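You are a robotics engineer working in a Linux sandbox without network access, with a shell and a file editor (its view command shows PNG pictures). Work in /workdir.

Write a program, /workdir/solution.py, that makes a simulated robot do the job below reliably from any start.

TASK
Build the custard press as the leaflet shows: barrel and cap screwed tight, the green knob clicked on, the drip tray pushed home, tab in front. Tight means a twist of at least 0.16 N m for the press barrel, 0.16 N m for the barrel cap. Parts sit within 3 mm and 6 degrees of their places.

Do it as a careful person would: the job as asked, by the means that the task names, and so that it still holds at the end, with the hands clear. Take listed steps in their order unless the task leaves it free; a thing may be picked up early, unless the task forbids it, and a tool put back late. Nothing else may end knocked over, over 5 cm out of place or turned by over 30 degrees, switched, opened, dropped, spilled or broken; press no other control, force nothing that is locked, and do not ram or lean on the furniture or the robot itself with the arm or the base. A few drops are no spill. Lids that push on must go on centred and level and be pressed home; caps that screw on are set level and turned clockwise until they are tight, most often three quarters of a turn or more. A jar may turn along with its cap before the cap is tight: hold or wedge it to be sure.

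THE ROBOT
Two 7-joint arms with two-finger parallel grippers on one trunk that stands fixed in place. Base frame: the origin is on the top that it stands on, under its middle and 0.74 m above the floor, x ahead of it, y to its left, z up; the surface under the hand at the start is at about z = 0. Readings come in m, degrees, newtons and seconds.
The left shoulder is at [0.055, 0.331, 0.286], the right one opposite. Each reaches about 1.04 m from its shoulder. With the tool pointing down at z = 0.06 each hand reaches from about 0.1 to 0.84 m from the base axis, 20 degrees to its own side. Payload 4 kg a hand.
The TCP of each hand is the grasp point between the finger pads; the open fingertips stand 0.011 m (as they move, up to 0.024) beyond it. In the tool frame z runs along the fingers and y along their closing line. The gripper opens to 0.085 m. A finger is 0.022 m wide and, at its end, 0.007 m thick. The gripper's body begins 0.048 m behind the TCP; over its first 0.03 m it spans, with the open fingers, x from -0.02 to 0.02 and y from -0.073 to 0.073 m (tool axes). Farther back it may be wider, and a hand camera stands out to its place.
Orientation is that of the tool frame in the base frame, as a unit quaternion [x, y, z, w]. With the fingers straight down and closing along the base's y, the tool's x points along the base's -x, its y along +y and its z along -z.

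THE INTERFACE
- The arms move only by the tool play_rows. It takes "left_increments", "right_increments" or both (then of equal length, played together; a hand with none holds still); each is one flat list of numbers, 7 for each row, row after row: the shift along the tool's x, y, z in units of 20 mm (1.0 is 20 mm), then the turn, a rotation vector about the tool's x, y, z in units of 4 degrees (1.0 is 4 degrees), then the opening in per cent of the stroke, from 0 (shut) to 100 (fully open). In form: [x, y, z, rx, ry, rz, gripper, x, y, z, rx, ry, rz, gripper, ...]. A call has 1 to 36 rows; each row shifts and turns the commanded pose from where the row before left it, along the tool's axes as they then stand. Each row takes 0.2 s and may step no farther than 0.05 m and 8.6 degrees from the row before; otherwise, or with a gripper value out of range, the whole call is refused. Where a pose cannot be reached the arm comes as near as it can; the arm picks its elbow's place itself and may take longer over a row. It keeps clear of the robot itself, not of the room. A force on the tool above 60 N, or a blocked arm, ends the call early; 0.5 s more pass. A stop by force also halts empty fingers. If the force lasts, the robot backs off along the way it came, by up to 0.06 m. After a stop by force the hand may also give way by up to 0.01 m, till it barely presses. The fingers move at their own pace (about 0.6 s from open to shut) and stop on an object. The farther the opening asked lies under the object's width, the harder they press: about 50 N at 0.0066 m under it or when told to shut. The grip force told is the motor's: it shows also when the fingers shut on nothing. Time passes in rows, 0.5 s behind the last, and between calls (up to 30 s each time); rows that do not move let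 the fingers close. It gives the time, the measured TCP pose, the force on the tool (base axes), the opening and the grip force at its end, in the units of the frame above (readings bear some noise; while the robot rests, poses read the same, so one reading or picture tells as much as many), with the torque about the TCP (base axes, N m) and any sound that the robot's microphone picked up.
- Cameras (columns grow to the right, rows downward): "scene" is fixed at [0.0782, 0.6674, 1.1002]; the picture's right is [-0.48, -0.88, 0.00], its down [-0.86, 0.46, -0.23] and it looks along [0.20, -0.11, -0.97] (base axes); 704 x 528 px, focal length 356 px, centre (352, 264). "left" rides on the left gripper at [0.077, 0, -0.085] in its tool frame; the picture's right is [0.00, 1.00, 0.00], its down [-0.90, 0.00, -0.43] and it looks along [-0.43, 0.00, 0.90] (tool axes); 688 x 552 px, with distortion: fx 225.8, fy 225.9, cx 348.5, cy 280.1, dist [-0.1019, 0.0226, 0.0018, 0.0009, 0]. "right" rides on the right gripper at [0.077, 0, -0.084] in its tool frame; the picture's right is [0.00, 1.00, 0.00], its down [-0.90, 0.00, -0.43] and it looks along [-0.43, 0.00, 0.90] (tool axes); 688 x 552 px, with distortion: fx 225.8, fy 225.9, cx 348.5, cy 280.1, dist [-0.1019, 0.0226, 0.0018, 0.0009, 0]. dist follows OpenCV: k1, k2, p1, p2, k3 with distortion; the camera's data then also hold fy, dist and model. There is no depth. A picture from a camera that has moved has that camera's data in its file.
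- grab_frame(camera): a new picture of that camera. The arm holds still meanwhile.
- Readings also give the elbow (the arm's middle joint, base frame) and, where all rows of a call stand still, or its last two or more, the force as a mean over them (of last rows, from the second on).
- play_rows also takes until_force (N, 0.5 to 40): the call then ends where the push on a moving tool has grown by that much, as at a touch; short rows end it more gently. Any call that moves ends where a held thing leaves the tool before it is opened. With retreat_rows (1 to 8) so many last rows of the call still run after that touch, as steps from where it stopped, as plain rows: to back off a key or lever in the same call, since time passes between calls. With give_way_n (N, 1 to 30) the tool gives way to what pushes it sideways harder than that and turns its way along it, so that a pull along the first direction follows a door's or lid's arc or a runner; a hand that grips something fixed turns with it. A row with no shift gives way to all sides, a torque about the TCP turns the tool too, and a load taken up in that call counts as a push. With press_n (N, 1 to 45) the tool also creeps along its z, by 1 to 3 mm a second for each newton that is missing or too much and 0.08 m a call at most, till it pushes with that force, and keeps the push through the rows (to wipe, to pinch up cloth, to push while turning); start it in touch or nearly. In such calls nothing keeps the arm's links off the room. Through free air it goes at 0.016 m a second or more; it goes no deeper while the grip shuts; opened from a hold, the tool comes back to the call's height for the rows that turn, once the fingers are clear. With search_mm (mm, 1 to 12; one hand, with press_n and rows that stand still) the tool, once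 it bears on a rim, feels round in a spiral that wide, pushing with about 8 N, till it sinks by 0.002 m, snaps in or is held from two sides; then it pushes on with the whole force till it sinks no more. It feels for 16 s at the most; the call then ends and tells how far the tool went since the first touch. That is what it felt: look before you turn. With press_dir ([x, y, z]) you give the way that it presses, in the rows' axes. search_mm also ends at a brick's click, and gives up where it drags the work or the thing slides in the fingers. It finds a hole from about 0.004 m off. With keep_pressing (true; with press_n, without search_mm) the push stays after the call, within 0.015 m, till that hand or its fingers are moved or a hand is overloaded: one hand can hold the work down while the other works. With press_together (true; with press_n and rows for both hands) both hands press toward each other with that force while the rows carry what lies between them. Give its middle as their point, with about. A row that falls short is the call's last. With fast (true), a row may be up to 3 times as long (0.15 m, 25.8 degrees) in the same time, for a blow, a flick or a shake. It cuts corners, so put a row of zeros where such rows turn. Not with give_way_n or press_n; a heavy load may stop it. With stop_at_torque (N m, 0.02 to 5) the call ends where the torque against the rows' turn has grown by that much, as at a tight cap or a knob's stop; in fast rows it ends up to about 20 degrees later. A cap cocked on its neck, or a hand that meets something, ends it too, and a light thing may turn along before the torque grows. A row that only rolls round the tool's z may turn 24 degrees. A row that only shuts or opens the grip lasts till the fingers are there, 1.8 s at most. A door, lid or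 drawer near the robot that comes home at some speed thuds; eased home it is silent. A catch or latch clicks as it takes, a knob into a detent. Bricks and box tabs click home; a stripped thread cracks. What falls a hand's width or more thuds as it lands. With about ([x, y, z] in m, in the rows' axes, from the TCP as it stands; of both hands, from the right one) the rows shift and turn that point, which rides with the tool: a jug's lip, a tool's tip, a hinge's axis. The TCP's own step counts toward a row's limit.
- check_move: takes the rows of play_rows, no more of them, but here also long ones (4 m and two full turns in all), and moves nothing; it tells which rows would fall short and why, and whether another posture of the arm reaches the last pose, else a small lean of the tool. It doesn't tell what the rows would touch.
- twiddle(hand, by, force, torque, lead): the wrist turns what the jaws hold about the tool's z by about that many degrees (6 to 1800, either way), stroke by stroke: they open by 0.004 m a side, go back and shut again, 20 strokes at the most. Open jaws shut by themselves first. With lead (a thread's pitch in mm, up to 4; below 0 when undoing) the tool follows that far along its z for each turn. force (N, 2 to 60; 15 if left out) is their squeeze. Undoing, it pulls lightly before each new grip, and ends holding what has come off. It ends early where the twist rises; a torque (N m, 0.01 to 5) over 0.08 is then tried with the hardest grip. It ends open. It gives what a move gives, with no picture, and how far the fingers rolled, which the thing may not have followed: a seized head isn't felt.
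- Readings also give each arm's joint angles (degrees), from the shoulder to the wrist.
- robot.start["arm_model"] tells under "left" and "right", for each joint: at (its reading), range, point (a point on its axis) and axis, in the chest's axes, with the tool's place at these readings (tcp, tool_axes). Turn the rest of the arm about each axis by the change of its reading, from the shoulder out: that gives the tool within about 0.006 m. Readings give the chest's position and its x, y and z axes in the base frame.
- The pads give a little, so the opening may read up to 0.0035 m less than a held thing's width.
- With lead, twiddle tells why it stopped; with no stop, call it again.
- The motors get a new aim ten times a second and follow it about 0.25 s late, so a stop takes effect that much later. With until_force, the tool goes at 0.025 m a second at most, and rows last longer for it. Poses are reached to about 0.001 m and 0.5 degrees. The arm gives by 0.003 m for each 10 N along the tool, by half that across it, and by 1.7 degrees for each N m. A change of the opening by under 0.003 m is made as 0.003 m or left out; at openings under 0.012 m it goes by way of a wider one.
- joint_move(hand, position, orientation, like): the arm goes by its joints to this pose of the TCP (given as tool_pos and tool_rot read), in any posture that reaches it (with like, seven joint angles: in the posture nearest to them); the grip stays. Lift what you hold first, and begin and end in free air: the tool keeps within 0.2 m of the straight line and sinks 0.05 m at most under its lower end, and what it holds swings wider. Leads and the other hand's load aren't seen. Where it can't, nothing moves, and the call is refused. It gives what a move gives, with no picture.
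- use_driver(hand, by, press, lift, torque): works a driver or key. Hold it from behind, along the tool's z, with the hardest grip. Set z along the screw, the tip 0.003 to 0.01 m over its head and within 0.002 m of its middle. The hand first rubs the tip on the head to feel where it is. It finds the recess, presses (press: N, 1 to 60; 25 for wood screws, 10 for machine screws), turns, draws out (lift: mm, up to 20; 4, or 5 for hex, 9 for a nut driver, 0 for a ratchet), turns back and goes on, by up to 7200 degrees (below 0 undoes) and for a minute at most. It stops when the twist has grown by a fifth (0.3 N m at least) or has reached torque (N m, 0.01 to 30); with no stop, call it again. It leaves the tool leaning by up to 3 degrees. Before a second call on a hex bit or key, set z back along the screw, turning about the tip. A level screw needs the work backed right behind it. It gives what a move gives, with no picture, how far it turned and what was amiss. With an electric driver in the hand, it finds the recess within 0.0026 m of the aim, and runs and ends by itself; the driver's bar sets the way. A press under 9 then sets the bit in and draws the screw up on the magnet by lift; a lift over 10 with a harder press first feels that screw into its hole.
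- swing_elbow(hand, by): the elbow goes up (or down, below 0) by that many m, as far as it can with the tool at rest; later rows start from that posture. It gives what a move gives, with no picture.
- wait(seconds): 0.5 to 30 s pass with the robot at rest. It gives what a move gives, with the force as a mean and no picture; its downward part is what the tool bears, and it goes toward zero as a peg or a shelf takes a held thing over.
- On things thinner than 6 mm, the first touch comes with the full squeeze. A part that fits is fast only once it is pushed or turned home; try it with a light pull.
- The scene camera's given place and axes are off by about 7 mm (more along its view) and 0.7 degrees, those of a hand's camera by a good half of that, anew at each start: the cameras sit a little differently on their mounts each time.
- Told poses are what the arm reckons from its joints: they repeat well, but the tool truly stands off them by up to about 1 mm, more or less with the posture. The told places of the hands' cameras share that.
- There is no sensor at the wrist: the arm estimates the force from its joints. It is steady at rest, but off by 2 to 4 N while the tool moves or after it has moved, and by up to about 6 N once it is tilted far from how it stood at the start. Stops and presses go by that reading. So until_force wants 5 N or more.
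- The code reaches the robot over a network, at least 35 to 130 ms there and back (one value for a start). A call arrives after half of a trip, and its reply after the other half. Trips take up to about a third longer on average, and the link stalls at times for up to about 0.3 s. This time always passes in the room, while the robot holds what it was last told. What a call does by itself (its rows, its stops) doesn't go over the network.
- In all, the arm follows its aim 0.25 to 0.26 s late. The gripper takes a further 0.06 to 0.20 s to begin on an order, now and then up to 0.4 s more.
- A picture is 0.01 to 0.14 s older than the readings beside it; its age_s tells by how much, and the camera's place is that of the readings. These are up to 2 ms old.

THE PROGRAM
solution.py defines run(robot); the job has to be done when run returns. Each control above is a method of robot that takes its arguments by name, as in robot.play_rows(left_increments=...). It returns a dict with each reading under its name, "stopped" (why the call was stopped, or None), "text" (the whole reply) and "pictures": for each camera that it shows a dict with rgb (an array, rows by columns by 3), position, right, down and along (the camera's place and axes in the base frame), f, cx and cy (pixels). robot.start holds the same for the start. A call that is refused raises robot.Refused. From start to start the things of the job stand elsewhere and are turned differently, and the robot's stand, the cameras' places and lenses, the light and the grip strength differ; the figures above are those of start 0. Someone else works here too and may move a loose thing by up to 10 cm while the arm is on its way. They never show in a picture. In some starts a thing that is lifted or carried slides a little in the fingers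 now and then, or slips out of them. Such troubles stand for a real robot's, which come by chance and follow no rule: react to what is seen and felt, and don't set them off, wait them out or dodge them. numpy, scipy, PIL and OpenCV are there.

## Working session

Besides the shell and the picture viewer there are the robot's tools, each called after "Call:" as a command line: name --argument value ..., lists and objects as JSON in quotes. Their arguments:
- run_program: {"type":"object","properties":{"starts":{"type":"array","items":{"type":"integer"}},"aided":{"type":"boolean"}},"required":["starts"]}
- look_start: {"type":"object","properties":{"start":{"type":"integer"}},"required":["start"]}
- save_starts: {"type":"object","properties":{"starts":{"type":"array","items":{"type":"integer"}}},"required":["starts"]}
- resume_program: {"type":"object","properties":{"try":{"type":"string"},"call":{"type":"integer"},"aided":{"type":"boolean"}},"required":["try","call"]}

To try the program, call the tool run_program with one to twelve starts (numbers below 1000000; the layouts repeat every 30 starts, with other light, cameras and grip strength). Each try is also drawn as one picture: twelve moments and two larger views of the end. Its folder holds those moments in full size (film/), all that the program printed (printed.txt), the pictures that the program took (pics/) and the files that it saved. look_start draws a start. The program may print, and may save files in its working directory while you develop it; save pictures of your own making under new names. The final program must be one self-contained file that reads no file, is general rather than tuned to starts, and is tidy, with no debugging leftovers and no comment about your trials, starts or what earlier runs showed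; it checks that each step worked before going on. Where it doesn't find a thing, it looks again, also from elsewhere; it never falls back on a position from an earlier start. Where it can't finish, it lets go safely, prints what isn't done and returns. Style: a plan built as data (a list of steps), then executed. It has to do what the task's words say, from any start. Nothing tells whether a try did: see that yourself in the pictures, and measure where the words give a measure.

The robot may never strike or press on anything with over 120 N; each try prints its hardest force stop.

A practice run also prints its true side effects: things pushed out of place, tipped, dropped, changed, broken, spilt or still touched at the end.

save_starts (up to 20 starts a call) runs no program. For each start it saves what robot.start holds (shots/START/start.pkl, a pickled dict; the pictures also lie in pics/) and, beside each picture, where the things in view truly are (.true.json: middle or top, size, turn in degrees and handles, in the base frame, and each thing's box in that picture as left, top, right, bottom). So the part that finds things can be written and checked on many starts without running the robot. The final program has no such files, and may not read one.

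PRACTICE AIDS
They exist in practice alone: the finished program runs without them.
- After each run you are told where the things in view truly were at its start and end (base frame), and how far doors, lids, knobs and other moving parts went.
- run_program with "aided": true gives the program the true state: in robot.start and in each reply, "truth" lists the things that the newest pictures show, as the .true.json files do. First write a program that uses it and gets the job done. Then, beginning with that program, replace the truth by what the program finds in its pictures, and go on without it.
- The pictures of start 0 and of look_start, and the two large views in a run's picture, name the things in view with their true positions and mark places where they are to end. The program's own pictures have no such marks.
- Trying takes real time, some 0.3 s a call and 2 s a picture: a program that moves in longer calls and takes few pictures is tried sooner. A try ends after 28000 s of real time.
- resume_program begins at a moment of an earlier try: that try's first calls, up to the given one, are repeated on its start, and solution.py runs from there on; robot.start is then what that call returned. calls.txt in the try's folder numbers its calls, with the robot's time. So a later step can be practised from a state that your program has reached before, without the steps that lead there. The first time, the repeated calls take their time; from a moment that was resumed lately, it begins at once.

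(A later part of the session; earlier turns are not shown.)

```bash
cd /workdir; cat src/60_planner.py
```

```text
# ----------------------------------------------------------------------------
# Choosing grips and ways. A load is a held part with its pose in the tool's frame.
# ----------------------------------------------------------------------------

HOVER, LEEWAY = 0.06, 0.004
FROM_ABOVE = [shift(z=share * HOVER) for share in (0.3, 0.65, 1)]
HALO = np.array([radius * toward(way) + z * Z for radius, z in ((0.035, 0.02), (0.06, 0.1)) for way in range(0, 360, 30)])
SHUT_PADS = hand_spheres(0.0)[0]
EYE = np.array([0.077, 0, -0.085])

Grip = namedtuple("Grip", "cost pose width opening")
Transfer = namedtuple("Transfer", "cost grip pick target")
Stroke = namedtuple("Stroke", "cost start end")
Goal = namedtuple("Goal", "poses approach steepest")


def wall_grips(part):
    """The ways to take a soft ring by its wall, with one finger inside it.

    A hand that leans outward gets best round the wall of a ring on a peg. A hand that has to lean
    over a flat top takes the wall with the lower corners of its pads.
    """
    _, y, z, _, width, _ = np.multiply(part.pinches[0], MM)
    for (cost, lean), yaw in itertools.product(((0, 12), (0.3, 18), (1.4, 0), (1.5, 24)), (0, 180)):
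        pose = shift(0, y - width / 2, z) @ turn(X, -lean) @ pointing_down((0, width / 2, fingertip(width)), yaw)
        yield Grip(cost, pose, width, width + 0.008)
    for pitch, side in itertools.product((12, -12, 22, -22, 32, -32), (1, -1)):
        corner = pointing_down(np.array([4.5 * np.sign(pitch), 19.4 * side, 2.8]) * MM, 0, pitch)
        yield Grip(3 + abs(pitch) / 20, corner @ shift(x=-0.011 * np.sign(pitch), z=-fingertip(0.007)), 0.007, 0.017)


def grips(part):
    """The ways to hold a part, the best first, each with the tool's pose in the part's frame."""
    if part is RING:
        return list(wall_grips(part))
    found = []
    for rank, (x, y, z, yaw, width, reach) in enumerate(part.pinches):
        for pitch, share in itertools.product((0, *range(-175, 180, 10)), (1, 0.35)):
            pose = pointing_down(np.array([x, y, z]) * MM, yaw, pitch)
            pose = pose @ shift(z=share * reach * MM - fingertip(width * MM))
            pads, body = ((part.shape.distance(carry(pose, spheres[:, :3])) - spheres[:, 3]).min()
                          for spheres in hand_spheres(width * MM))
            if pads > -MM and body > 2 * MM:
                cost = (pitch != 0) + 4 * (share < 1) + (0, 1.5, 3.5, 1.5)[rank]
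                found.append(Grip(cost, pose, width * MM, min(STROKE, (width + 16) * MM)))
    return sorted(found, key=lambda grip: grip.cost)


def pushers(backs, sides):
    """Poses of the shut fingers with their tip at the origin, leaning back and aside for a push along y.

    Gives the poses, how awkward each is, and the centres of their pads' spheres.
    """
    yaw, back, side = np.transpose(list(itertools.product(range(0, 360, 30), backs, sides)))
    tools = np.array([turn(Y, s) @ turn(X, b) @ pointing_down((0, 0, 0), y) @ shift(z=-fingertip(0))
                      for y, b, s in zip(yaw, back, side)])
    costs = abs(side) / 40 + np.maximum(-back, 0) / 24 + (yaw % 180 != 90) + (yaw % 90 != 0)
    return tools, costs, np.array([carry(tool, SHUT_PADS[:, :3]) for tool in tools])


def shifted(poses, moves):
    """Each pose shifted by its own move."""
    poses = poses.copy()
    poses[:, :3, 3] += moves
    return poses


def spun(part, poses):
    """The poses that are as good as these: a round part may be turned about its axis."""
    return np.array([pose @ turn(Z, spin) for pose in poses for spin in range(0, 360 if part.round else 1, 10)])


def resting_at(spot, part, tilt):
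    """The poses in which the part can rest on the spot at this tilt, as far as they differ."""
    yaws = range(0, 360, 30) if tilt % 180 or not part.round else [0]
    return [frame(spot) @ turn(Z, yaw) @ part.resting(tilt) for yaw in yaws]


def on_table(poses):
    """The goal of bringing a part to just above one of these poses."""
    return Goal([shift(z=LEEWAY) @ pose for pose in poses], FROM_ABOVE, 180)


class Planner:
    """Rates tool poses by reach and by room, among the things whose poses are known."""

    def __init__(self, arm, poses):
        self.arm, self.poses = arm, poses
        self.clutter, self.failed = None, []

    def solids(self, *skip):
        return [(part.shape, pose) for part, pose in self.poses.items() if part not in skip]

    def room(self, centres, radii, skip=()):
        """The least gap of each set of spheres to the things, up to 0.04 m."""
        solids = self.solids(*skip) + [(POLE, shift(x=-0.05)), (POLE_FOOT, np.eye(4))]
        solids += [(ARM_BASE, frame(self.arm.shoulder * [1, 1, 0])), (OTHER_ARM, frame(self.arm.shoulder * [1, -1, 0]))]
        if LEAFLET in self.poses:
            solids.append((WALL, self.poses[LEAFLET]))
        radii, gaps = np.broadcast_to(radii, centres.shape[:-1]), np.full(centres.shape[:-1], 0.04)
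        for shape, pose in solids:
            near = norm(centres - carry(pose, shape.middle), axis=-1) < shape.radius + radii + 0.04
            if near.any():
                gaps[near] = np.minimum(gaps[near], shape.distance(carry(inv(pose), centres[near])) - radii[near])
        return gaps.min(-1)

    def gaps(self, tools, opening, skip=(), load=None):
        """For tool poses: the gaps to the things and to the table, and how deep they go into clutter."""
        spheres = np.vstack(hand_spheres(opening))
        if load:
            skin = carry(load[1], load[0].shape.skin)
            skin = skin[::len(skin) // 80 + 1]
            spheres = np.vstack([spheres, np.c_[skin, np.full(len(skin), 2 * MM)]])
        centres = np.einsum("nij,kj->nki", tools[:, :3, :3], spheres[:, :3]) + tools[:, None, :3, 3]
        elbow, wrist = self.arm.bones(tools)
        centres = np.concatenate([centres, np.linspace(wrist, elbow, 6, axis=1)[:, 1:4]], 1)
        radii = np.r_[spheres[:, 3], [0.055] * 3]
        depth = self.clutter.depth(centres, radii) if self.clutter else np.zeros(len(tools))
        return self.room(centres, radii, skip), (centres[..., 2] - radii).min(1), depth

    def rate(self, tools, opening, part=None, approach=FROM_ABOVE, tight=False):
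        """The cost of working at each tool pose, with the way back along the tool and along the approach.

        With tight, the margins that a plan keeps for reach and room may be used up.
        """
        most_strain, least_gap = (1.15, -MM) if tight else (1, 0.5 * MM)
        stages = [tools @ shift(z=-back) for back in (0, 0.015, 0.035, HOVER)] + [move @ tools for move in approach]
        strain = self.arm.strain(np.array(stages)).max(0)
        cost = np.full(len(tools), np.inf)
        good = (strain < most_strain) & (tools[:, 2, 2] < 0.1)
        if good.any():
            gap, height, depth = (values.reshape(len(stages), -1) for values in
                                  self.gaps(np.vstack([stage[good] for stage in stages]), opening, (part,)))
            gap, lean = gap.min(0), angle(tools[good, :3, 2], -Z) / 90
            cost[good] = np.where(np.minimum(gap, height.min(0)) > least_gap, 0, np.inf)
            cost[good] += 2 * strain[good] ** 2 + 3 * np.maximum(1 - gap / 0.015, 0) ** 2 + 250 * depth.max(0)
            cost[good] += 3 * lean ** 1.3
        for pose in self.failed:
            cost += 3 * np.exp(-(norm(tools[:, :3, 3] - pose[:3, 3], axis=1) / 0.02) ** 2
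                               - 3 * (1 - np.abs(tools[:, :3, 1] @ pose[:3, 1])))
        return cost

    def placing(self, part, hold, width, goal, tight=False):
        """For a part held like this: the cost of the best of the goal's poses, and that pose."""
        targets = spun(part, goal.poses)
        costs = self.rate(targets @ hold, width + 0.008, part, goal.approach, tight)
        return costs.min(), targets[costs.argmin()]

    def transfer(self, part, start, goal):
        """The best way to bring the part from this pose to the goal in one grip, or None."""
        best = Transfer(np.inf, None, None, None)
        for grip in grips(part):
            if grip.cost < best.cost and angle(grip.pose[:3, 2], -Z) < goal.steepest + 1:
                picks = spun(part, [start]) @ grip.pose
                costs = grip.cost + self.rate(picks, grip.opening, part)
                if costs.min() < best.cost:
                    cost, target = self.placing(part, grip.pose, grip.width, goal)
                    if cost + costs.min() < best.cost:
                        best = Transfer(cost + costs.min(), grip, picks[costs.argmin()], target)
        return best if best.grip else None

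    def free_spots(self, part, near, count=6):
        """Places on the table with room to set the part down, apart from each other, the best first."""
        spots = np.array([self.arm.shoulder * [1, 1, 0] + radius * toward(bearing)
                          for radius in np.arange(0.25, 0.6, 0.03) for bearing in range(-70, 100, 5)])
        centres, radius = spots[:, None] + 0.01 * Z, 0.06
        room = self.room(centres, radius, (part,)) - self.clutter.depth(centres, radius + 0.03)
        reach = norm(spots - self.arm.shoulder, axis=1)
        costs = 0.06 * norm(spots - near, axis=1) + 0.15 * np.abs(reach - 0.48) - room
        costs[room < min(part.shape.radius, 0.055) + 0.012 - radius] = np.inf
        while count and np.isfinite(costs.min()):
            spot, count = spots[costs.argmin()], count - 1
            costs[norm(spots - spot, axis=1) < 0.07] = np.inf
            yield spot

    def stopover(self, part, goal):
        """A transfer to a free spot, from where the part gets to the goal or can at least be turned more upright.

        A part that is laid on its side is let go about level, and tips over the rest of the way by itself.
        """
        start, tilts = self.poses[part], [tilt and max(tilt, 82) for tilt in part.tilts]
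        for nearer, tilt in zip((None, *tilts), tilts):
            options = []
            for spot in self.free_spots(part, start[:3, 3]):
                onward = on_table(resting_at(spot, part, nearer)) if tilt else goal
                for pose in resting_at(spot, part, tilt):
                    if (first := self.transfer(part, start, on_table([pose]))) and (
                            second := self.transfer(part, pose, onward)):
                        options.append(first._replace(cost=first.cost + second.cost, target=pose))
                if len(options) > 2:
                    break
            if options:
                return min(options, key=lambda option: option.cost)
        return None

    def push(self, face, stroke):
        """The best pose for the shut fingers at the end of a push on an upright face along its y, or None."""
        tools, costs, pads = pushers(range(0, 50, 12), range(-45, 46, 15))
        fronts = np.where(pads[..., 2] < 0.018, pads[..., 1] + SHUT_PADS[:, 3], -1).max(1)
        tools = face @ shifted(tools, -np.outer(fronts, Y))
        for share in (0, 0.5, 1):
            costs += self.rate(frame(-share * stroke * face[:3, 1]) @ tools, 0.0, TRAY)
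        return tools[costs.argmin()] if np.isfinite(costs.min()) else None

    def slides(self, part, way):
        """The moves by which the part can slide this way, with what each gains in room and reach.

        A side that the part grazes is taken to guide it.
        """
        moves = np.outer(np.arange(0, 0.13, 0.02), toward(way))
        skins, lengths = carry(self.poses[part], part.shape.skin) + moves[:, None], norm(moves, axis=1)
        gaps = self.room(skins, 0.0, (part,)) - self.clutter.depth(skins, 0.0)
        free = np.logical_and.accumulate(gaps > min(gaps[0], 0) - MM - 0.08 * lengths)
        spots = skins.mean(1) * [1, 1, 0]
        halos = spots[:, None] + HALO
        room = self.room(halos[..., None, :], 0.0, (part,)).mean(1) - self.clutter.depth(halos, 0.02)
        merits = 400 * room - 15 * np.abs(norm(spots - self.arm.shoulder, axis=1) - 0.48) - 10 * lengths
        return list(zip(moves[free], merits[free] - merits[0]))[1:]

    def behind(self, part, way):
        """Poses of the shut fingers just behind the part for a push this way, and their costs."""
        pose, (tools, costs, pads) = self.poses[part], pushers(range(-36, 61, 12), range(-75, 76, 15))
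        skin = carry(pose, part.shape.skin)
        line = frame([*skin.mean(0)[:2], skin[:, 2].min()]) @ turn(Z, way - 90)
        lowest = (pads[..., 2] - SHUT_PADS[:, 3]).min(1)
        for height in (0.003, 0.0145):
            moves = np.outer(height - lowest, Z) - (part.shape.radius + 0.04) * Y
            for _ in range(8):
                gaps = (part.shape.distance(carry(inv(pose) @ line, pads + moves[:, None])) - SHUT_PADS[:, 3]).min(1)
                moves[:, 1] += gaps - LEEWAY
            yield line @ shifted(tools, moves), np.where(gaps < LEEWAY + MM, costs + 100 * height, np.inf)

    def strokes(self, part):
        """Strokes of the shut fingers that slide the part to where it has more room: their costs and both ends."""
        for way in range(0, 360, 10):
            slides = self.slides(part, way)
            for tools, costs in self.behind(part, way) if any(gain > 0 for _, gain in slides) else ():
                costs = costs + self.rate(tools, 0.0, approach=[])
                tools, costs = tools[np.isfinite(costs)], costs[np.isfinite(costs)]
                costs += self.rate(tools @ shift(z=-HOVER), 0.0)
                for move, gain in slides:
                    tools, costs = tools[np.isfinite(costs)], costs[np.isfinite(costs)]
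                    ends = frame(move + LEEWAY * toward(way)) @ tools
                    costs += 0.2 * self.rate(ends, 0.0, part, [])
                    totals = costs + self.rate(ends @ shift(z=-HOVER), 0.0, part) - gain
                    if gain > 0 and np.isfinite(totals).any():
                        yield Stroke(totals.min(), tools[totals.argmin()], ends[totals.argmin()])

    def shove(self, part):
        """The best stroke to free a hemmed-in part, going by how well it can be taken afterward; or None."""
        def outlook(stroke):
            poses = spun(part, [stroke.end @ inv(stroke.start) @ self.poses[part]])
            return min(12, *(grip.cost + self.rate(poses @ grip.pose, grip.opening, part).min() for grip in grips(part)))

        strokes = foremost(((-stroke.cost, stroke) for stroke in self.strokes(part)), 15)
        return min(strokes, key=lambda stroke: stroke.cost + outlook(stroke), default=None)

    def route(self, goal, opening, load=None, lowest=0.0):
        """A way to the goal: straight up, across by the joints as low as there is room, and straight down.

        Gives the pose at the top of the first stretch and the joint angles at both ends of the second.
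        """
        arm, least, way = self.arm, np.inf, None
        ends, first = (arm.aim, goal), arm.reading("joint angles")
        from_ends = np.minimum(np.arange(25), np.arange(25)[::-1])
        for level in np.arange(min(max(lowest, min(pose[2, 3] for pose in ends)), 0.43), 0.44, 0.02):
            tops = [shift(z=max(0, level - pose[2, 3])) @ pose for pose in ends]
            first, last = arm.solve(tops[0], first), arm.solve(tops[1], arm.posture(tops[1]))
            tools = np.array([arm.forward(angles) for angles in np.linspace(first, last, 25)])
            gap, height, depth = self.gaps(tools, opening, load[:1] if load else (), load)
            wanted = np.minimum(0.02, min(gap[0], gap[-1]) + 0.004 * from_ends)
            lack = max((wanted - MM - gap).max(), (0.01 - height).max(), depth[2:-2].max(),
                       norm((tools[[0, -1]] - tops)[:, :3, 3], axis=1).max() - 2 * MM)
            if lack < least:
                least, way = lack, (tops[0], first, last)
            if lack <= 0:
                break
        return way

    def viewpoints(self, point, distance, opening, load=None, skip=()):
        """Tool poses from which the camera has the point in clear sight at about that distance, and their costs."""
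        tools = np.array([pointing_down(point, yaw, pitch) @ frame(-EYE - (distance + more) * unit(slant))
                          for slant in ((-0.25, 0, 1), (-0.15, 0.4, 1), (-0.15, -0.4, 1)) for more in (0, 0.08)
                          for pitch in (0, -20, 20) for yaw in range(0, 360, 20)])
        strain = np.maximum(self.arm.strain(tools), self.arm.strain(shift(z=0.03) @ tools))
        tools, strain = tools[strain < 0.9], strain[strain < 0.9]
        gap, height, depth = self.gaps(tools, opening, load[:1] if load else (), load)
        eyes = tools[:, :3, :3] @ EYE + tools[:, :3, 3]
        hidden = sum(shape.hides(carry(inv(pose), eyes), carry(inv(pose), point))
                     for shape, pose in self.solids(*skip) + [(ARM_BASE, frame(self.arm.shoulder * [1, 1, 0]))])
        costs = (strain ** 2 + 3 * (1 + tools[:, 2, 2]) + 8 * norm(eyes - point, axis=1) + 3 * hidden
                 + 30 * np.maximum(0.135 - height, 0))
        good = (gap > 0.02) & (height > 0.03) & (depth <= 0)
        return tools[good], costs[good], eyes[good]
```

```bash
cd /workdir; sed -n 1,340p src/70_worker.py
```

```text
# ----------------------------------------------------------------------------
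# The worker: the left arm with its camera, and what it knows of the table
# ----------------------------------------------------------------------------

# Tool poses (see Arm.polar) from which the camera takes in all that the arm can reach.
SURVEY = ([(bearing, 0.22, 0.31, 0, -12) for bearing in (90, 58, 26, -6, -38, -70)]
          + [(bearing, 0.3, 0.31, -90, 0) for bearing in (-35, 5, 45, 85)])
TABLE_AREA = (-0.1, -0.4), (0.82, 1.08)

# Joint angles that draw the right hand in and then put it behind its own shoulder.
RIGHT_ARM_PARKING = [(50, -17, 0, 111, 0, 86, 90), (89, -24, -35, 110, -13, 90, 119)]

SURE, FAIR = 0.5, 0.33


class Trouble(Exception):
    """Something did not go as it should; the step is worth another attempt."""


def apart(part, a, b):
    """How far two poses of a part are from each other: the distance, and the angle that matters."""
    turned = angle(a[:3, 2], b[:3, 2]) if part.round else norm(rotation_between(a, b))
    return norm(carry(a, part.shape.middle) - carry(b, part.shape.middle)), turned


def unless_askew(part, sighting, askew):
    """The sighting, unless a tilted one fits clearly better and lies clearly elsewhere."""
    if askew.quality <= sighting.quality + 0.15:
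        return sighting
    if sighting.quality < FAIR:
        return askew
    distance, turned = apart(part, sighting.pose, askew.pose)
    return askew if distance > 3 * MM or turned > 4 else sighting


class Worker:
    """Moves, looks and keeps track of the things."""

    def __init__(self, robot):
        self.link = Link(robot)
        self.arm = Arm(self.link, "left")
        self.poses, self.seated, self.lost, self.guides = {}, {}, {}, {}
        self.planner = Planner(self.arm, self.poses)
        self.mount, self.table = None, np.array([139.0, 161.0, 142.0])
        self.load = self.traced = self.first_held = self.origin = None
        self.trail, self.bumped = [], False

    # Moving

    def move(self, path, **options):
        there = self.arm.follow(path, **options)
        if not there and not self.link.readings["stopped"] and norm((self.arm.aim - path[-1])[:3, 3]) < 0.03:
            there = self.arm.follow(path[-1:], step=0.005)
        if not there:
            raise Trouble(self.link.readings["stopped"] or "the arm fell short")

    def go(self, goal):
        """Travel to a tool pose; an empty hand passes above all that may stand in its way.

        Where the robot refuses a way for its joints, a higher one is tried.
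        """
        far = not self.load and norm((goal - self.arm.aim)[:3, 3]) > 0.05
        for lowest in (0.17 * far, 0.22, 0.32):
            top, first, last = self.planner.route(goal, self.arm.spread, self.load, lowest)
            stages = [last] if self.arm.follow([top]) else [first, last]
            with contextlib.suppress(self.link.robot.Refused):
                if self.link.readings["stopped"] or not all(map(self.arm.travel, stages)):
                    raise Trouble(self.link.readings["stopped"])
                return self.move([goal])
        raise Trouble("the arm finds no way there")

    def feel(self, goal, step=0.002, force=6):
        """Move till the tool is at the goal or touches something; tells whether the way was free."""
        self.mind_load()
        self.arm.follow([goal], step=step, until_force=force)
        self.mind_load()
        return not self.link.readings["stopped"]

    def holding(self):
        """Whether something is between the shut fingers."""
        return self.arm.width > 0.002

    def mind_load(self):
        if self.load and ("left the tool" in (self.link.readings["stopped"] or "") or not self.holding()):
            raise Trouble(f"the {self.load[0].name} slipped out of the fingers")

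    def settle(self, goal):
        """Take out what error a move has left."""
        for _ in range(3):
            error = inv(self.arm.pose) @ goal
            if norm(error[:3, 3]) > 0.25 * MM or norm(rotation_between(np.eye(4), error)) > 0.15:
                self.move([self.arm.aim @ error], step=0.005)

    def park_other_arm(self):
        other = Arm(self.link, "right")
        other.set_opening(0.0)
        if not all(other.travel(np.array(angles)) for angles in RIGHT_ARM_PARKING):
            raise Trouble("the right arm did not get out of the way")

    # Looking

    def look(self):
        picture = self.link.call("grab_frame", camera="left")["pictures"]["left"]
        if self.mount is None:
            self.mount = inv(self.arm.pose) @ camera_pose(picture)
        if (colour := table_colour(picture["rgb"])) is not None:
            self.table = colour
        return View(picture, self.arm.pose, self.arm.width, self.table, self.mount)

    def survey(self):
        views = []
        for values in SURVEY:
            self.go(self.arm.polar(*values))
            views.append(self.look())
        return views

    def observe(self, point, part, count=2, distance=0.22):
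        """Pictures of the part that is thought to be at this point, from different sides."""
        if not self.load:
            self.arm.opening = STROKE
        tools, costs, eyes = self.planner.viewpoints(point, distance, self.arm.spread, self.load, [part])
        if not len(tools):
            raise Trouble(f"there is no place to see the {part.name} from")
        views = []
        for _ in range(count):
            chosen = np.argmin(costs + 0.4 * norm(tools[:, :3, 0] - self.arm.aim[:3, 0], axis=1)
                               + norm(tools[:, :3, 3] - self.arm.aim[:3, 3], axis=1))
            self.go(tools[chosen])
            views.append(self.look())
            costs = costs + 3 * np.exp(-(norm(eyes - eyes[chosen], axis=1) / 0.11) ** 2)
            costs = costs + 0.3 * (count > 2) * (1 + tools[:, :3, 0] @ tools[chosen, :3, 0]) ** 2
        return views

    def solids(self, *skip):
        """All that may hide or bear a part."""
        solids = self.planner.solids(*skip) + [(ARM_BASE, frame(self.arm.shoulder * [1, side, 0])) for side in (1, -1)]
        if self.load and self.load[0] not in skip:
            solids.append((self.load[0].shape, self.arm.pose @ self.load[1]))
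        return solids + [(POLE_FOOT, np.eye(4))]

    def note(self, part, pose):
        self.poses[part] = pose
        if part is STAND:
            self.poses.update({other: pose @ seat for other, seat in self.seated.items()})

    def riders(self, part):
        """The part, with what moves along with it."""
        return [part, *self.seated] if part is STAND else [part, RING] if part is HOLDER else [part]

    def in_sight(self, part, view):
        """The share of the part that the view should show."""
        return view.open_to(carry(self.poses[part], part.paint), self.solids(*self.riders(part))).mean()

    def confirm(self, part, views, deadband=0.0):
        """Whether the part is where it was, within a centimetre; its pose is brought up to date."""
        pose, solids = self.poses[part], self.solids(part)
        sighting = fit(part, pose, views, solids)
        if sighting.quality < SURE:
            sighting = best([sighting, fit_near(part, [pose], views, solids)])
        if sighting.quality < SURE and part is STAND:
            deadband = 0.004
        if sighting.quality >= FAIR and apart(part, pose, sighting.pose)[0] >= deadband:
            self.note(part, sighting.pose)
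        return sighting.quality >= FAIR

    def sightings(self, part, field):
        """Sightings of a part on the table or, failing that, on top of something; the best first."""
        solids, found = self.solids(*self.riders(part)), []
        for heights in ([0.043, 0] if part is RING else [0], [0.013, 0.035, 0.066] if part.pinches else []):
            if best(found).quality < FAIR + 0.05:
                for height, tilt in itertools.product(heights, part.tilts):
                    for sighting in field.search(part, shift(z=height) @ part.resting(tilt), solids):
                        doubt = 0.5 if height and overlaps(part, sighting.pose, solids) else 0.05 * bool(tilt or height)
                        found.append(sighting._replace(quality=sighting.quality * (1 - doubt)))
        return sorted(found, key=lambda sighting: -sighting.quality)

    def locate(self, part, views, point, hints=()):
        """Search the pictures for the part, round the point and at the hinted poses; tells whether it is there."""
        solids = self.solids(part)
        sighting = best(self.sightings(part, Field(views, point[:2] - 0.18, point[:2] + 0.18)))
        if part is TRAY and sighting.quality:
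            sighting = best([sighting, fit(part, sighting.pose @ turn(Z, 180), views, solids)])
        if part.pinches:
            askew = [fit(part, pose, views, solids, **FREELY) for pose in hints]
            if sighting.quality:
                askew += [fit(part, sighting.pose, views, solids, **FREELY),
                          fit_near(part, leaning(part, sighting.pose), views, solids, **FREELY)]
            level = [fit(part, pose, views, solids, LEVEL) for pose in hints]
            sighting = unless_askew(part, best([sighting, *level]), best(askew))
        elif part in self.poses:
            sighting = best([sighting, fit(part, self.poses[part], views, solids)])
        if sighting.quality >= FAIR:
            self.note(part, self.cap_way_round(sighting.pose, views) if part is CAP else sighting.pose)
        return sighting.quality >= FAIR

    def cap_way_round(self, pose, views):
        """This pose of the cap or its reverse. Lying flat, it is told by its rim; on edge it faces as it did."""
        if abs(pose[2, 2]) > 0.5:
            reverse = fit(CAP_MOUTH, pose, views, self.solids(CAP), np.zeros(6), reaches=[1.5]).quality >= FAIR
        else:
            reverse = angle(pose[:3, 2], self.poses.get(CAP, pose)[:3, 2]) > 135
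        return pose @ frame(2 * CAP.shape.middle) @ turn(Y, 180) if reverse else pose

    def review(self, views, point, *skip):
        """Follow the things round the point that have been moved since they were last seen."""
        for part in list(self.poses):
            points = carry(self.poses[part], part.paint)
            if part in (*skip, *self.seated, LEAFLET) or norm((points - point)[:, :2], axis=1).min() > 0.15:
                continue
            clear = [view for view in views if self.in_sight(part, view) > 0.8]
            if clear and not self.confirm(part, clear, deadband=0.004):
                self.locate(part, views, points.mean(0))

    def refresh(self):
        """Survey the table anew and follow all that has moved; gives the survey."""
        field = Field(self.survey(), *TABLE_AREA)
        for part in [part for part in self.poses if part not in (*self.seated, LEAFLET)]:
            views = field.best_views(part, self.poses[part], self.solids(*self.riders(part)))
            if views and not self.confirm(part, views, deadband=0.004):
                if (sighting := best(self.sightings(part, field))).quality >= FAIR + 0.1:
                    self.note(part, sighting.pose)
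        return field

    def suspects(self, part, sightings):
        """The points within reach where the sightings suggest that the part is."""
        points = []
        for quality, pose, _ in sightings:
            point = carry(pose, part.shape.middle)
            own, other = (norm(point[:2] - self.arm.shoulder[:2] * [1, side]) for side in (1, -1))
            if quality >= SURE or quality > 0.12 and own < 0.7 and other > 0.2:
                points.append(point)
        return [point for point in points[:5] if len(self.planner.viewpoints(point, 0.22, STROKE)[0])]

    def leads(self, part, first):
        """Points where the part may be: those at hand, then those that a new survey suggests."""
        yield from first
        if not self.load:
            field = self.refresh()
            if self.begun(part):
                yield carry(self.begun(part)[-1], part.shape.middle)
            yield from self.suspects(part, self.sightings(part, field))

    def begun(self, part):
        """If the fitting of this part has begun: the poses along its guide, up to its seat."""
        return [self.poses[STAND] @ frame(point) for point in self.guides.get(part, ())]

    def find(self, part, points=None, hints=()):
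        """Look at the part from close by, wherever it now is."""
        if points is None:
            points = [carry(self.poses[part], part.shape.middle) if part in self.poses else self.lost[part]]
        for point in self.leads(part, points):
            views = self.observe(point, part, distance=0.3 if part is STAND else 0.22)
            self.review(views, point, part)
            if self.locate(part, views, point, [*hints, *self.begun(part)[::-7]]):
                return
        raise Trouble(f"the {part.name} is nowhere in sight")

    def take_stock(self):
        """Survey the table, fit the camera's mount on the stand, and find everything."""
        self.poses.clear()
        self.planner.clutter = None
        views = self.survey()
        field = Field(views, *TABLE_AREA)
        stand = best(fit(STAND, sighting.pose, views, reaches=(6, 4, 3, 2, 1.5), mount_play=MOUNT_PLAY)
                     for sighting in field.search(STAND, STAND.resting(0), self.solids(), count=3))
        if stand.quality < FAIR:
            raise Trouble("the stand is nowhere in sight")
        field = self.calibrate(stand, views)
        for part in (LEAFLET, HOLDER):
            seen = [sighting.pose for sighting in self.sightings(part, field) if sighting.quality >= FAIR]
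            if seen:
                self.note(part, min(seen, key=lambda pose: norm(pose[:3, 3] - stand.pose[:3, 3])))
        self.planner.clutter = Clutter(field, self.solids())
        close = self.observe(carry(stand.pose, STAND.shape.middle), STAND, count=4)
        self.locate(STAND, close, stand.pose[:3, 3])
        if fit(STAND, self.poses[STAND], close, mount_play=MOUNT_PLAY).quality < SURE:
            raise Trouble("the stand is not where it was")
        moved = apart(STAND, stand.pose, self.poses[STAND])[0] > 0.004
        field = self.calibrate(fit(STAND, self.poses[STAND], close + views * (not moved), mount_play=MOUNT_PLAY), views)
        for part in (RING, BLUE_NOZZLE, KNOB, CAP, COLLAR, TRAY, BARREL, PISTON, STEEL_NOZZLE):
            sightings = self.sightings(part, field)
            if best(sightings).quality >= SURE:
                self.note(part, sightings[0].pose)
            else:
                self.find(part, self.suspects(part, sightings))
        self.planner.clutter = Clutter(field, self.solids())

    def calibrate(self, stand, views):
        """Adopt a sighting of the stand with its camera mount; gives the survey as it then looks."""
        self.mount = stand.mount
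        self.note(STAND, stand.pose)
        for view in views:
            view.correct(self.mount)
        return Field(views, *TABLE_AREA)


class Assembler(Worker):
    """Picks parts up and fits them."""

    # Holding

    def grasp(self, part, transfer):
        """Come down round the part, looking on the way, and close the fingers on it.

        The planner shuns the pose from then on, unless this works.
        """
        hold = inv(self.poses[part]) @ transfer.pick
        self.arm.opening = transfer.grip.opening
        self.planner.failed.append(transfer.pick)
        self.go(transfer.pick @ shift(z=-HOVER))
        view = self.look()
        if not self.confirm(part, [view]):
            raise Trouble(f"the {part.name} is no longer where it was")
        self.review([view], transfer.pick[:3, 3], part)
        pick = self.poses[part] @ hold
        if not np.isfinite(self.planner.rate(pick[None], self.arm.opening, part, tight=True)[0]):
            raise Trouble(f"there is no room to take the {part.name} this way")
        self.move([pick @ shift(z=-HOVER)], step=0.005)
        if not self.feel(pick, step=0.005, force=9):
            raise Trouble(f"the hand met something on its way to the {part.name}")
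        if not self.confirm(part, [self.look()]):
            raise Trouble(f"the {part.name} is not between the fingers")
        self.settle(self.poses[part] @ hold)
        if part is RING:
            self.feel(shift(z=-2.3 * MM) @ self.arm.aim, step=0.001)
        self.arm.set_opening(0.0)
        if abs(self.arm.width - transfer.grip.width) > min(0.005, 0.6 * transfer.grip.width):
            raise Trouble(f"the fingers did not close on the {part.name}")
        self.planner.failed.pop()
        view = self.look()
        pose = fit(part, self.poses[part], [view], play=GRIPPED, axes=view.tool[:3, :3]).pose
        self.traced = copy.copy(part)
        self.traced.shape = Tracing(part.shape, pose, view)
        if part.colour in ("grey", "black"):
            self.traced.colour = "any"
        self.first_held = inv(view.tool) @ pose
        self.load, self.origin = (part, self.first_held), self.poses.pop(part)

    def pick(self, part, transfer):
        self.grasp(part, transfer)
```

```bash
cd /workdir; sed -n 340,670p src/70_worker.py; cat src/80_plan.py
```

```text
        self.grasp(part, transfer)
        self.lift()
        self.inspect(self.look())

    def lift(self):
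        """Lift the load a little. The tray is first drawn out from under the stand's deck."""
        (part, held), stand, path = self.load, self.poses[STAND], [shift(z=0.007) @ self.arm.aim]
        x, y, z = carry(inv(stand) @ self.arm.aim @ held, part.shape.skin).T
        under = (abs(x) < 0.045) & (abs(y) < 0.045) & (z < 0.04)
        if part is TRAY and under.any():
            path.append(frame(-(y[under].max() + 0.048) * stand[:3, 1]) @ path[0])
        self.move([*path, shift(z=0.023) @ path[-1]], step=0.005)

    def inspect(self, view):
        """See how the load now sits in the fingers."""
        part, held = self.load
        sighting = follow_in_hand(self.traced, [self.first_held, held], view, self.planner.solids())
        if sighting.quality < 0.25 or not self.holding():
            raise Trouble(f"the {part.name} is not as it was in the fingers")
        self.load = part, inv(view.tool) @ sighting.pose

    def tool_for(self, pose):
        """The tool pose that puts the load at this pose."""
        return pose @ inv(self.load[1])

    def release(self):
        if self.load:
            part, held = self.load
            self.load, self.trail, self.poses[part] = None, [], self.arm.pose @ held
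            self.arm.set_opening(min(STROKE, self.arm.width + 0.013))
            self.move([self.arm.aim @ shift(z=-HOVER)], step=0.012)

    def set_down(self, poses):
        """Put the load on the table, at the handiest of these poses."""
        part, held = self.load
        cost, target = self.planner.placing(part, inv(held), self.arm.width, on_table(poses), tight=True)
        if not np.isfinite(cost):
            raise Trouble(f"there is no place to put the {part.name} down")
        self.go(self.tool_for(shift(z=HOVER) @ target))
        with contextlib.suppress(Trouble):
            self.inspect(self.look())
        self.move([self.tool_for(shift(z=HOVER) @ target)], step=0.005)
        if self.feel(self.tool_for(target), step=0.003):
            self.feel(self.tool_for(shift(z=-0.007) @ target), step=0.001)
        self.release()
        self.poses[part] = shift(z=-LEEWAY) @ target

    # Fitting. A step's points are in the stand's frame.

    def place(self, point):
        return self.poses[STAND] @ frame(np.multiply(point[:3], MM)) @ turn(Y, sum(point[3:]))

    def goal(self, step):
        *way, end = map(self.place, step.way)
        return Goal([end], [pose @ inv(end) for pose in (*way, between(way[-1], end, 0.5))], step.steepest)

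    def fetch(self, step):
        """Take the part in a grip that it can be fitted with, by way of a free spot if need be."""
        part = step.part
        for _ in range(5):
            direct = self.planner.transfer(part, self.poses[part], self.goal(step))
            easy = direct and (direct.cost < 7 or part is RING)
            stopover = None if easy else self.planner.stopover(part, self.goal(step))
            if direct and not (stopover and stopover.cost + 3 < direct.cost):
                return self.pick(part, direct)
            if stopover:
                self.relocate(part, stopover)
            elif not (self.dislodge(part) or self.make_room(part)):
                break
        raise Trouble(f"there is no way to take the {part.name}")

    def relocate(self, part, transfer):
        self.pick(part, transfer)
        self.set_down([transfer.target])
        self.find(part, hints=[transfer.target])

    def dislodge(self, part):
        """Push the part toward the open with the shut fingers; tells whether there was a way to."""
        if not (stroke := self.planner.shove(part)):
            return False
        _, start, end = stroke
        self.planner.failed.append(start)
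        self.arm.opening = 0.0
        self.go(start @ shift(z=-HOVER))
        if self.feel(start, step=0.005, force=9):
            self.feel(end, step=0.004, force=8)
            self.poses[part] = self.arm.pose @ inv(start) @ self.poses[part]
        self.move([self.arm.aim @ shift(z=-HOVER)], step=0.012)
        self.find(part, hints=[self.poses[part]])
        return True

    def make_room(self, part):
        """Put the nearest loose part that can be taken farther away from this one; tells whether there was any."""
        here = carry(self.poses[part], part.shape.middle)
        distances = {other: norm(carry(pose, other.shape.middle) - here) for other, pose in self.poses.items()
                     if other.pinches and other not in (part, RING, *self.seated)}
        for other in sorted((other for other in distances if distances[other] < 0.15), key=distances.get):
            self.find(other)
            spots = [spot for spot in self.planner.free_spots(other, here, 12) if norm(spot - here) > 0.18]
            poses = [pose for spot in spots[:4] for pose in resting_at(spot, other, 0)]
            if poses and (transfer := self.planner.transfer(other, self.poses[other], on_table(poses))):
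                self.relocate(other, transfer._replace(target=shift(z=-LEEWAY) @ transfer.target))
                return True
        return False

    def aligned(self, point, spin, within):
        """Look whether the load is where it should be at this point over the stand, both as they now are."""
        view = self.look()
        self.inspect(view)
        if self.in_sight(STAND, view) > 0.15 and not self.confirm(STAND, [view]):
            self.back_out()
            self.find(STAND)
            return False
        distance, turned = apart(self.load[0], view.tool @ self.load[1], self.place(point) @ spin)
        return distance < within and turned < 4

    def advance(self, points, spin):
        """Carry the load through these points over the stand, and remember the way back."""
        path = [self.tool_for(self.place(point) @ spin) for point in points]
        self.trail += path[:1]
        self.move(path, step=0.008)
        self.trail += path[1:]

    def back_out(self):
        """Go straight up to the last point that the load has passed, and back along its way."""
        trail, self.trail = self.trail, []
        if trail:
            self.move([shift(z=max(0, trail[-1][2, 3] - self.arm.aim[2, 3])) @ self.arm.aim], step=0.005)
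            self.move(trail[::-1], step=0.008)

    def line_up(self, step):
        """Bring the load along its way till just before the end; gives its turn about its own axis."""
        for _ in range(4):
            part, held = self.load
            cost, target = self.planner.placing(part, inv(held), self.arm.width, self.goal(step), tight=True)
            if not np.isfinite(cost):
                raise Trouble(f"the {part.name} cannot be fitted in this grip")
            spin = inv(self.place(step.way[-1])) @ target
            self.go(self.tool_for(self.place(step.way[0]) @ spin))
            if self.aligned(step.way[0], spin, 0.012):
                self.advance(step.way[:2], spin)
                if self.aligned(step.way[1], spin, 0.005):
                    self.advance(step.way[1:2], spin)
                    self.settle(self.trail[-1])
                    if len(step.way) > 3:
                        self.advance(step.way[2:-1], spin)
                    return spin
                self.back_out()
        raise Trouble(f"the {step.part.name} does not come to lie in line")

    def height(self):
        """How high the load's underside is, in mm."""
        return (self.arm.pose @ self.load[1])[2, 3] / MM

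    def insert(self, step):
        """Lower the load into its guide. If it bears on a rim, feel round for the way in."""
        spin, end = self.line_up(step), step.way[-1]
        corners = np.array([(*end[:2], step.inside), end, step.seat]) * MM
        self.guides[step.part] = np.vstack([np.linspace(a, b, int(norm(b - a) / MM) + 2)
                                            for a, b in zip(corners, corners[1:])])
        self.feel(self.tool_for(self.place(end) @ spin))
        for force in () if step.part in (TRAY, RING) else (8, 25):
            if self.height() > step.inside:
                self.arm.press(force, 5, search_mm=4)
                self.mind_load()
                self.feel(shift(z=min(0, end[2] - self.height()) * MM) @ self.arm.aim)
        if self.height() > step.inside:
            raise Trouble(f"the {step.part.name} does not go in")

    def press_in(self, step):
        """Let the part go at its seat; one that sits tight is pressed there first."""
        if not self.load:
            return self.press_from_above(step)
        for force in (18, 26, 34, 34):
            if self.height() > step.seat[2] + 3.5:
                self.arm.press(force, 15)
                self.mind_load()
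        self.release()

    def press_from_above(self, step):
        """Press the part down with the fingertips on its top."""
        radii, heights = step.part.shape.outline.T
        opening = 2.4 * radii[heights == heights.max()].min()
        top = shift(z=self.poses[step.part][2, 3] + heights.max()) @ self.place((*step.seat[:2], 0))
        tools = np.array([top @ pointing_down((0, 0, fingertip(opening)), yaw) for yaw in range(0, 360, 30)])
        tool = tools[self.planner.rate(shift(z=2 * MM) @ tools, opening, step.part).argmin()]
        self.arm.opening = opening
        self.go(shift(z=0.05) @ tool)
        self.feel(shift(z=-0.004) @ tool)
        self.arm.press(45, 25)
        self.move([shift(z=HOVER) @ self.arm.aim], step=0.012)

    def centre_ring(self, step):
        """Pinch the ring and the nozzle's flange together from two sides, so that it drops round the boss."""
        self.release()
        tools = np.array([self.place(step.seat) @ pointing_down((0, 0, fingertip(0.047) - 0.006), yaw)
                          for yaw in range(0, 360, 15)])
        costs = np.minimum(self.planner.rate(tools, 0.07, RING), 100)
        first = np.argmin(costs + np.roll(costs, -6))
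        for i in (first, (first + 6) % len(tools)):
            if costs[i] < 100:
                self.arm.opening = 0.07
                self.go(shift(z=0.03) @ tools[i])
                if self.feel(tools[i], step=0.004, force=9):
                    self.settle(tools[i])
                    self.arm.set_opening(0.0455)
                    self.arm.set_opening(0.06)
                self.move([shift(z=0.03) @ tools[i]], step=0.012)

    def push_home(self, step):
        """Slide the tray in as far as the hand has room, then push it the rest of the way with the shut fingers."""
        if self.load:
            tools = np.array([self.tool_for(self.place(point) @ shift(z=MM))
                              for point in np.linspace(step.way[-1], step.seat, 15)])
            free = np.isfinite(self.planner.rate(tools, self.arm.width + 0.02, TRAY, [])).cumprod().sum()
            self.feel(tools[max(free - 2, 0)], step=0.004, force=10)
            self.release()
        seat = self.place(step.seat)
        stroke = 0.01 - (inv(seat) @ self.poses[TRAY])[1, 3]
        push = self.planner.push(seat @ TAB_FACE, stroke)
        if push is None:
            raise Trouble("there is no room to push the tray")

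        def short_by(distance):
            return self.place(step.seat) @ shift(y=-distance) @ inv(seat) @ push

        self.arm.opening = 0.0
        self.go(shift(z=0.05) @ short_by(stroke))
        view = self.look()
        if self.in_sight(STAND, view) > 0.15 and not self.confirm(STAND, [view]):
            raise Trouble("the stand is not where it was")
        if self.feel(short_by(stroke), step=0.005, force=9) and self.feel(short_by(0.005), step=0.004):
            self.feel(short_by(-MM), step=0.001)
        clear = frame(-0.008 * seat[:3, 1]) @ self.arm.aim
        self.move([clear, clear @ shift(z=-HOVER)], step=0.01)

    def screw_tight(self, step):
        """Turn the part clockwise till the twist rises, and try it once more in a new grip."""
        if self.load and (angle(self.arm.pose[:3, 2], -Z) > 2 or norm(self.load[1][:2, 3]) > 0.002):
            self.release()
        if not self.load:
            pose = self.poses[step.part] = shift(z=self.poses[step.part][2, 3]) @ self.place((0, 0, 0))
            transfer = self.planner.transfer(step.part, pose, Goal([pose], FROM_ABOVE, 0))
            if not transfer:
                raise Trouble(f"there is no room to turn the {step.part.name}")
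            self.grasp(step.part, transfer)
        self.load, self.poses[step.part] = None, self.place(step.seat)
        stops = 0
        for _ in range(6):
            stopped = self.arm.twiddle(by=1200, force=30, torque=0.25, lead=2)
            stops = stops + 1 if "torque" in stopped else 0
            if stops == 2 or stopped and not stops:
                break
        self.move([self.arm.aim @ shift(z=-HOVER)], step=0.012)
        if stops < 2:
            raise Trouble(f"the {step.part.name} does not get tight")

    def click_on(self, step):
        """Press the knob till it is heard to snap: in the grip first, then from above with the shut fingers."""
        for force in (20, 34):
            if self.load and "snap" not in self.link.heard:
                self.arm.press(force, 10)
        self.release()
        if "snap" not in self.link.heard:
            self.press_from_above(step)
        if "snap" not in self.link.heard:
            raise Trouble("the knob did not click")

    def check(self, step):
        """See from two sides that the part sits in its place."""
        part = step.part
        views = self.observe(carry(self.place(step.seat), np.multiply(part.pinches[0][:3], MM)), part, distance=0.2)
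        if not self.confirm(STAND, views):
            self.find(STAND)
        seat, solids = self.place(step.seat), self.solids(part)
        sighting = unless_askew(part, fit(part, seat, views, solids, LEVEL), fit(part, seat, views, solids, **FREELY))
        sunk = np.clip(seat[2, 3] - sighting.pose[2, 3], 0, 2.5 * MM)
        distance, turned = apart(part, shift(z=-sunk) @ seat, sighting.pose)
        if sighting.quality < FAIR or distance > 2.5 * MM or turned > 5:
            raise Trouble(f"the {part.name} is not in its place")
        self.seated[part], self.poses[part] = frame(np.multiply(step.seat, MM)), seat

    def assemble(self, step):
        """One attempt at a step, from whatever state an earlier attempt has left."""
        part = step.part
        self.seated.pop(part, None)
        if self.bumped:
            self.refresh()
            self.bumped = False
        self.find(part)
        distance, turned = min((apart(part, self.poses[part], pose) for pose in self.begun(part)), default=(1, 0))
        if distance > step.catch[0] * MM or turned > step.catch[1]:
            self.link.heard = ""
            self.fetch(step)
            self.insert(step)
        step.finish(self, step)
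        self.check(step)

    def recover(self):
        """After trouble: back off, and put down what is still held."""
        self.arm.aim, self.bumped = self.arm.pose, "limit" in (self.link.readings["stopped"] or "")
        if self.load:
            part = self.load[0]
            self.link.call("wait", seconds=1.5)
            with contextlib.suppress(Trouble):
                if not self.trail and self.arm.aim[2, 3] < 0.1:
                    self.lift()
                self.back_out()
                if self.holding():
                    spots = [frame(spot) for spot in self.planner.free_spots(part, self.arm.aim[:3, 3])]
                    return self.set_down([self.origin, *spots])
            if self.holding():
                self.arm.follow([shift(z=-self.height() * MM) @ self.arm.aim], step=0.005, until_force=6)
            self.load, self.lost[part] = None, self.arm.pose[:3, 3] * [1, 1, 0]
            self.poses.pop(part, None)
        self.arm.set_opening(min(STROKE, self.arm.width + 0.013))
        if self.arm.aim[2, 3] < 0.27:
            self.arm.follow([self.arm.aim @ shift(z=-HOVER)], step=0.012)

    def withdraw(self):
        """Leave with the hand open, high above the table and away from the press."""
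        self.arm.opening = STROKE
        poses = [self.arm.polar(bearing, 0.25, 0.38) for bearing in (-40, 85)]
        centre = self.poses.get(STAND, np.eye(4))[:3, 3]
        self.go(max(poses, key=lambda pose: norm(pose[:3, 3] - centre)))
# ----------------------------------------------------------------------------
# The plan, in the leaflet's order
# ----------------------------------------------------------------------------

# Points are those of a part's underside, in mm in the stand's frame: from the neck's axis on the
# table, x toward the spare hole and y toward the back. A fourth value rolls the part about y.
# A part is lined up by sight at the first two points of its way and feels down the last stretch.
# Below the height "inside" it is in its guide, and "finish" brings it to its seat.
# "Steepest" is the most that the hand may lean at that.
# A part that is found within "catch" (mm, degrees) of its guide only needs finishing.
Step = namedtuple("Step", "text part way inside seat finish steepest catch",
                  defaults=(Assembler.press_in, 25, (2.5, 5)))


def down(x, entry, end):
    return [(x, 0, entry + 30), (x, 0, entry + 5), (x, 0, end)]


# The tray goes down between the rails with one side first, and is laid against that rail.
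TRAY_WAY = [(0, -92, 66), (0, -80, 36), (2.5, -74, 34, -7), (2.5, -74, 17.5, -7), (-1.2, -74, 17.5, -7),
            (-1.2, -74, 12)]
PLAN = [
    Step("drip tray pushed home", TRAY, TRAY_WAY, 16, (0, -5, 11.5), Assembler.push_home, 45, (3.5, 4.5)),
    Step("steel nozzle in the neck", STEEL_NOZZLE, down(0, 74, 51), 59, (0, 0, 49), steepest=65),
    Step("blue nozzle in the spare hole", BLUE_NOZZLE, down(86, 66, 43), 51, (86, 0, 41), steepest=65),
    Step("seal ring on the nozzle", RING, down(0, 85, 84.5), 91.5, (0, 0, 82), Assembler.centre_ring, 35, (10, 25)),
    Step("barrel screwed tight", BARREL, down(0, 88, 70.5), 76.5, (0, 0, 66.5), Assembler.screw_tight, catch=(5, 5)),
    Step("piston in the barrel", PISTON, down(0, 161.5, 85.5), 157, (0, 0, 88)),
    Step("cap screwed tight", CAP, down(0, 208, 155), 159.3, (0, 0, 152), Assembler.screw_tight, catch=(5, 5)),
    Step("collar on the rod", COLLAR, down(0, 212, 167.5), 208, (0, 0, 170)),
    Step("knob clicked on", KNOB, down(0, 212, 197), 203, (0, 0, 198), Assembler.click_on, catch=(5, 5)),
]
ATTEMPTS = 6


def persist(worker, action, *arguments):
    """Try an action till it works, clearing up after each failure; tells whether it did."""
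    for _ in range(ATTEMPTS):
        try:
            action(*arguments)
            return True
        except (Trouble, worker.link.robot.Refused) as trouble:
            print(f"Trouble: {trouble}.")
            worker.recover()
    return False


def run(robot):
    worker, done = Assembler(robot), []
    if persist(worker, worker.park_other_arm) and persist(worker, worker.take_stock):
        done = list(itertools.takewhile(lambda step: persist(worker, worker.assemble, step), PLAN))
    persist(worker, worker.withdraw)
    left = [step.text for step in PLAN[len(done):]]
    print("Not done: " + "; ".join(left) + "." if left else "The custard press is built.")
```

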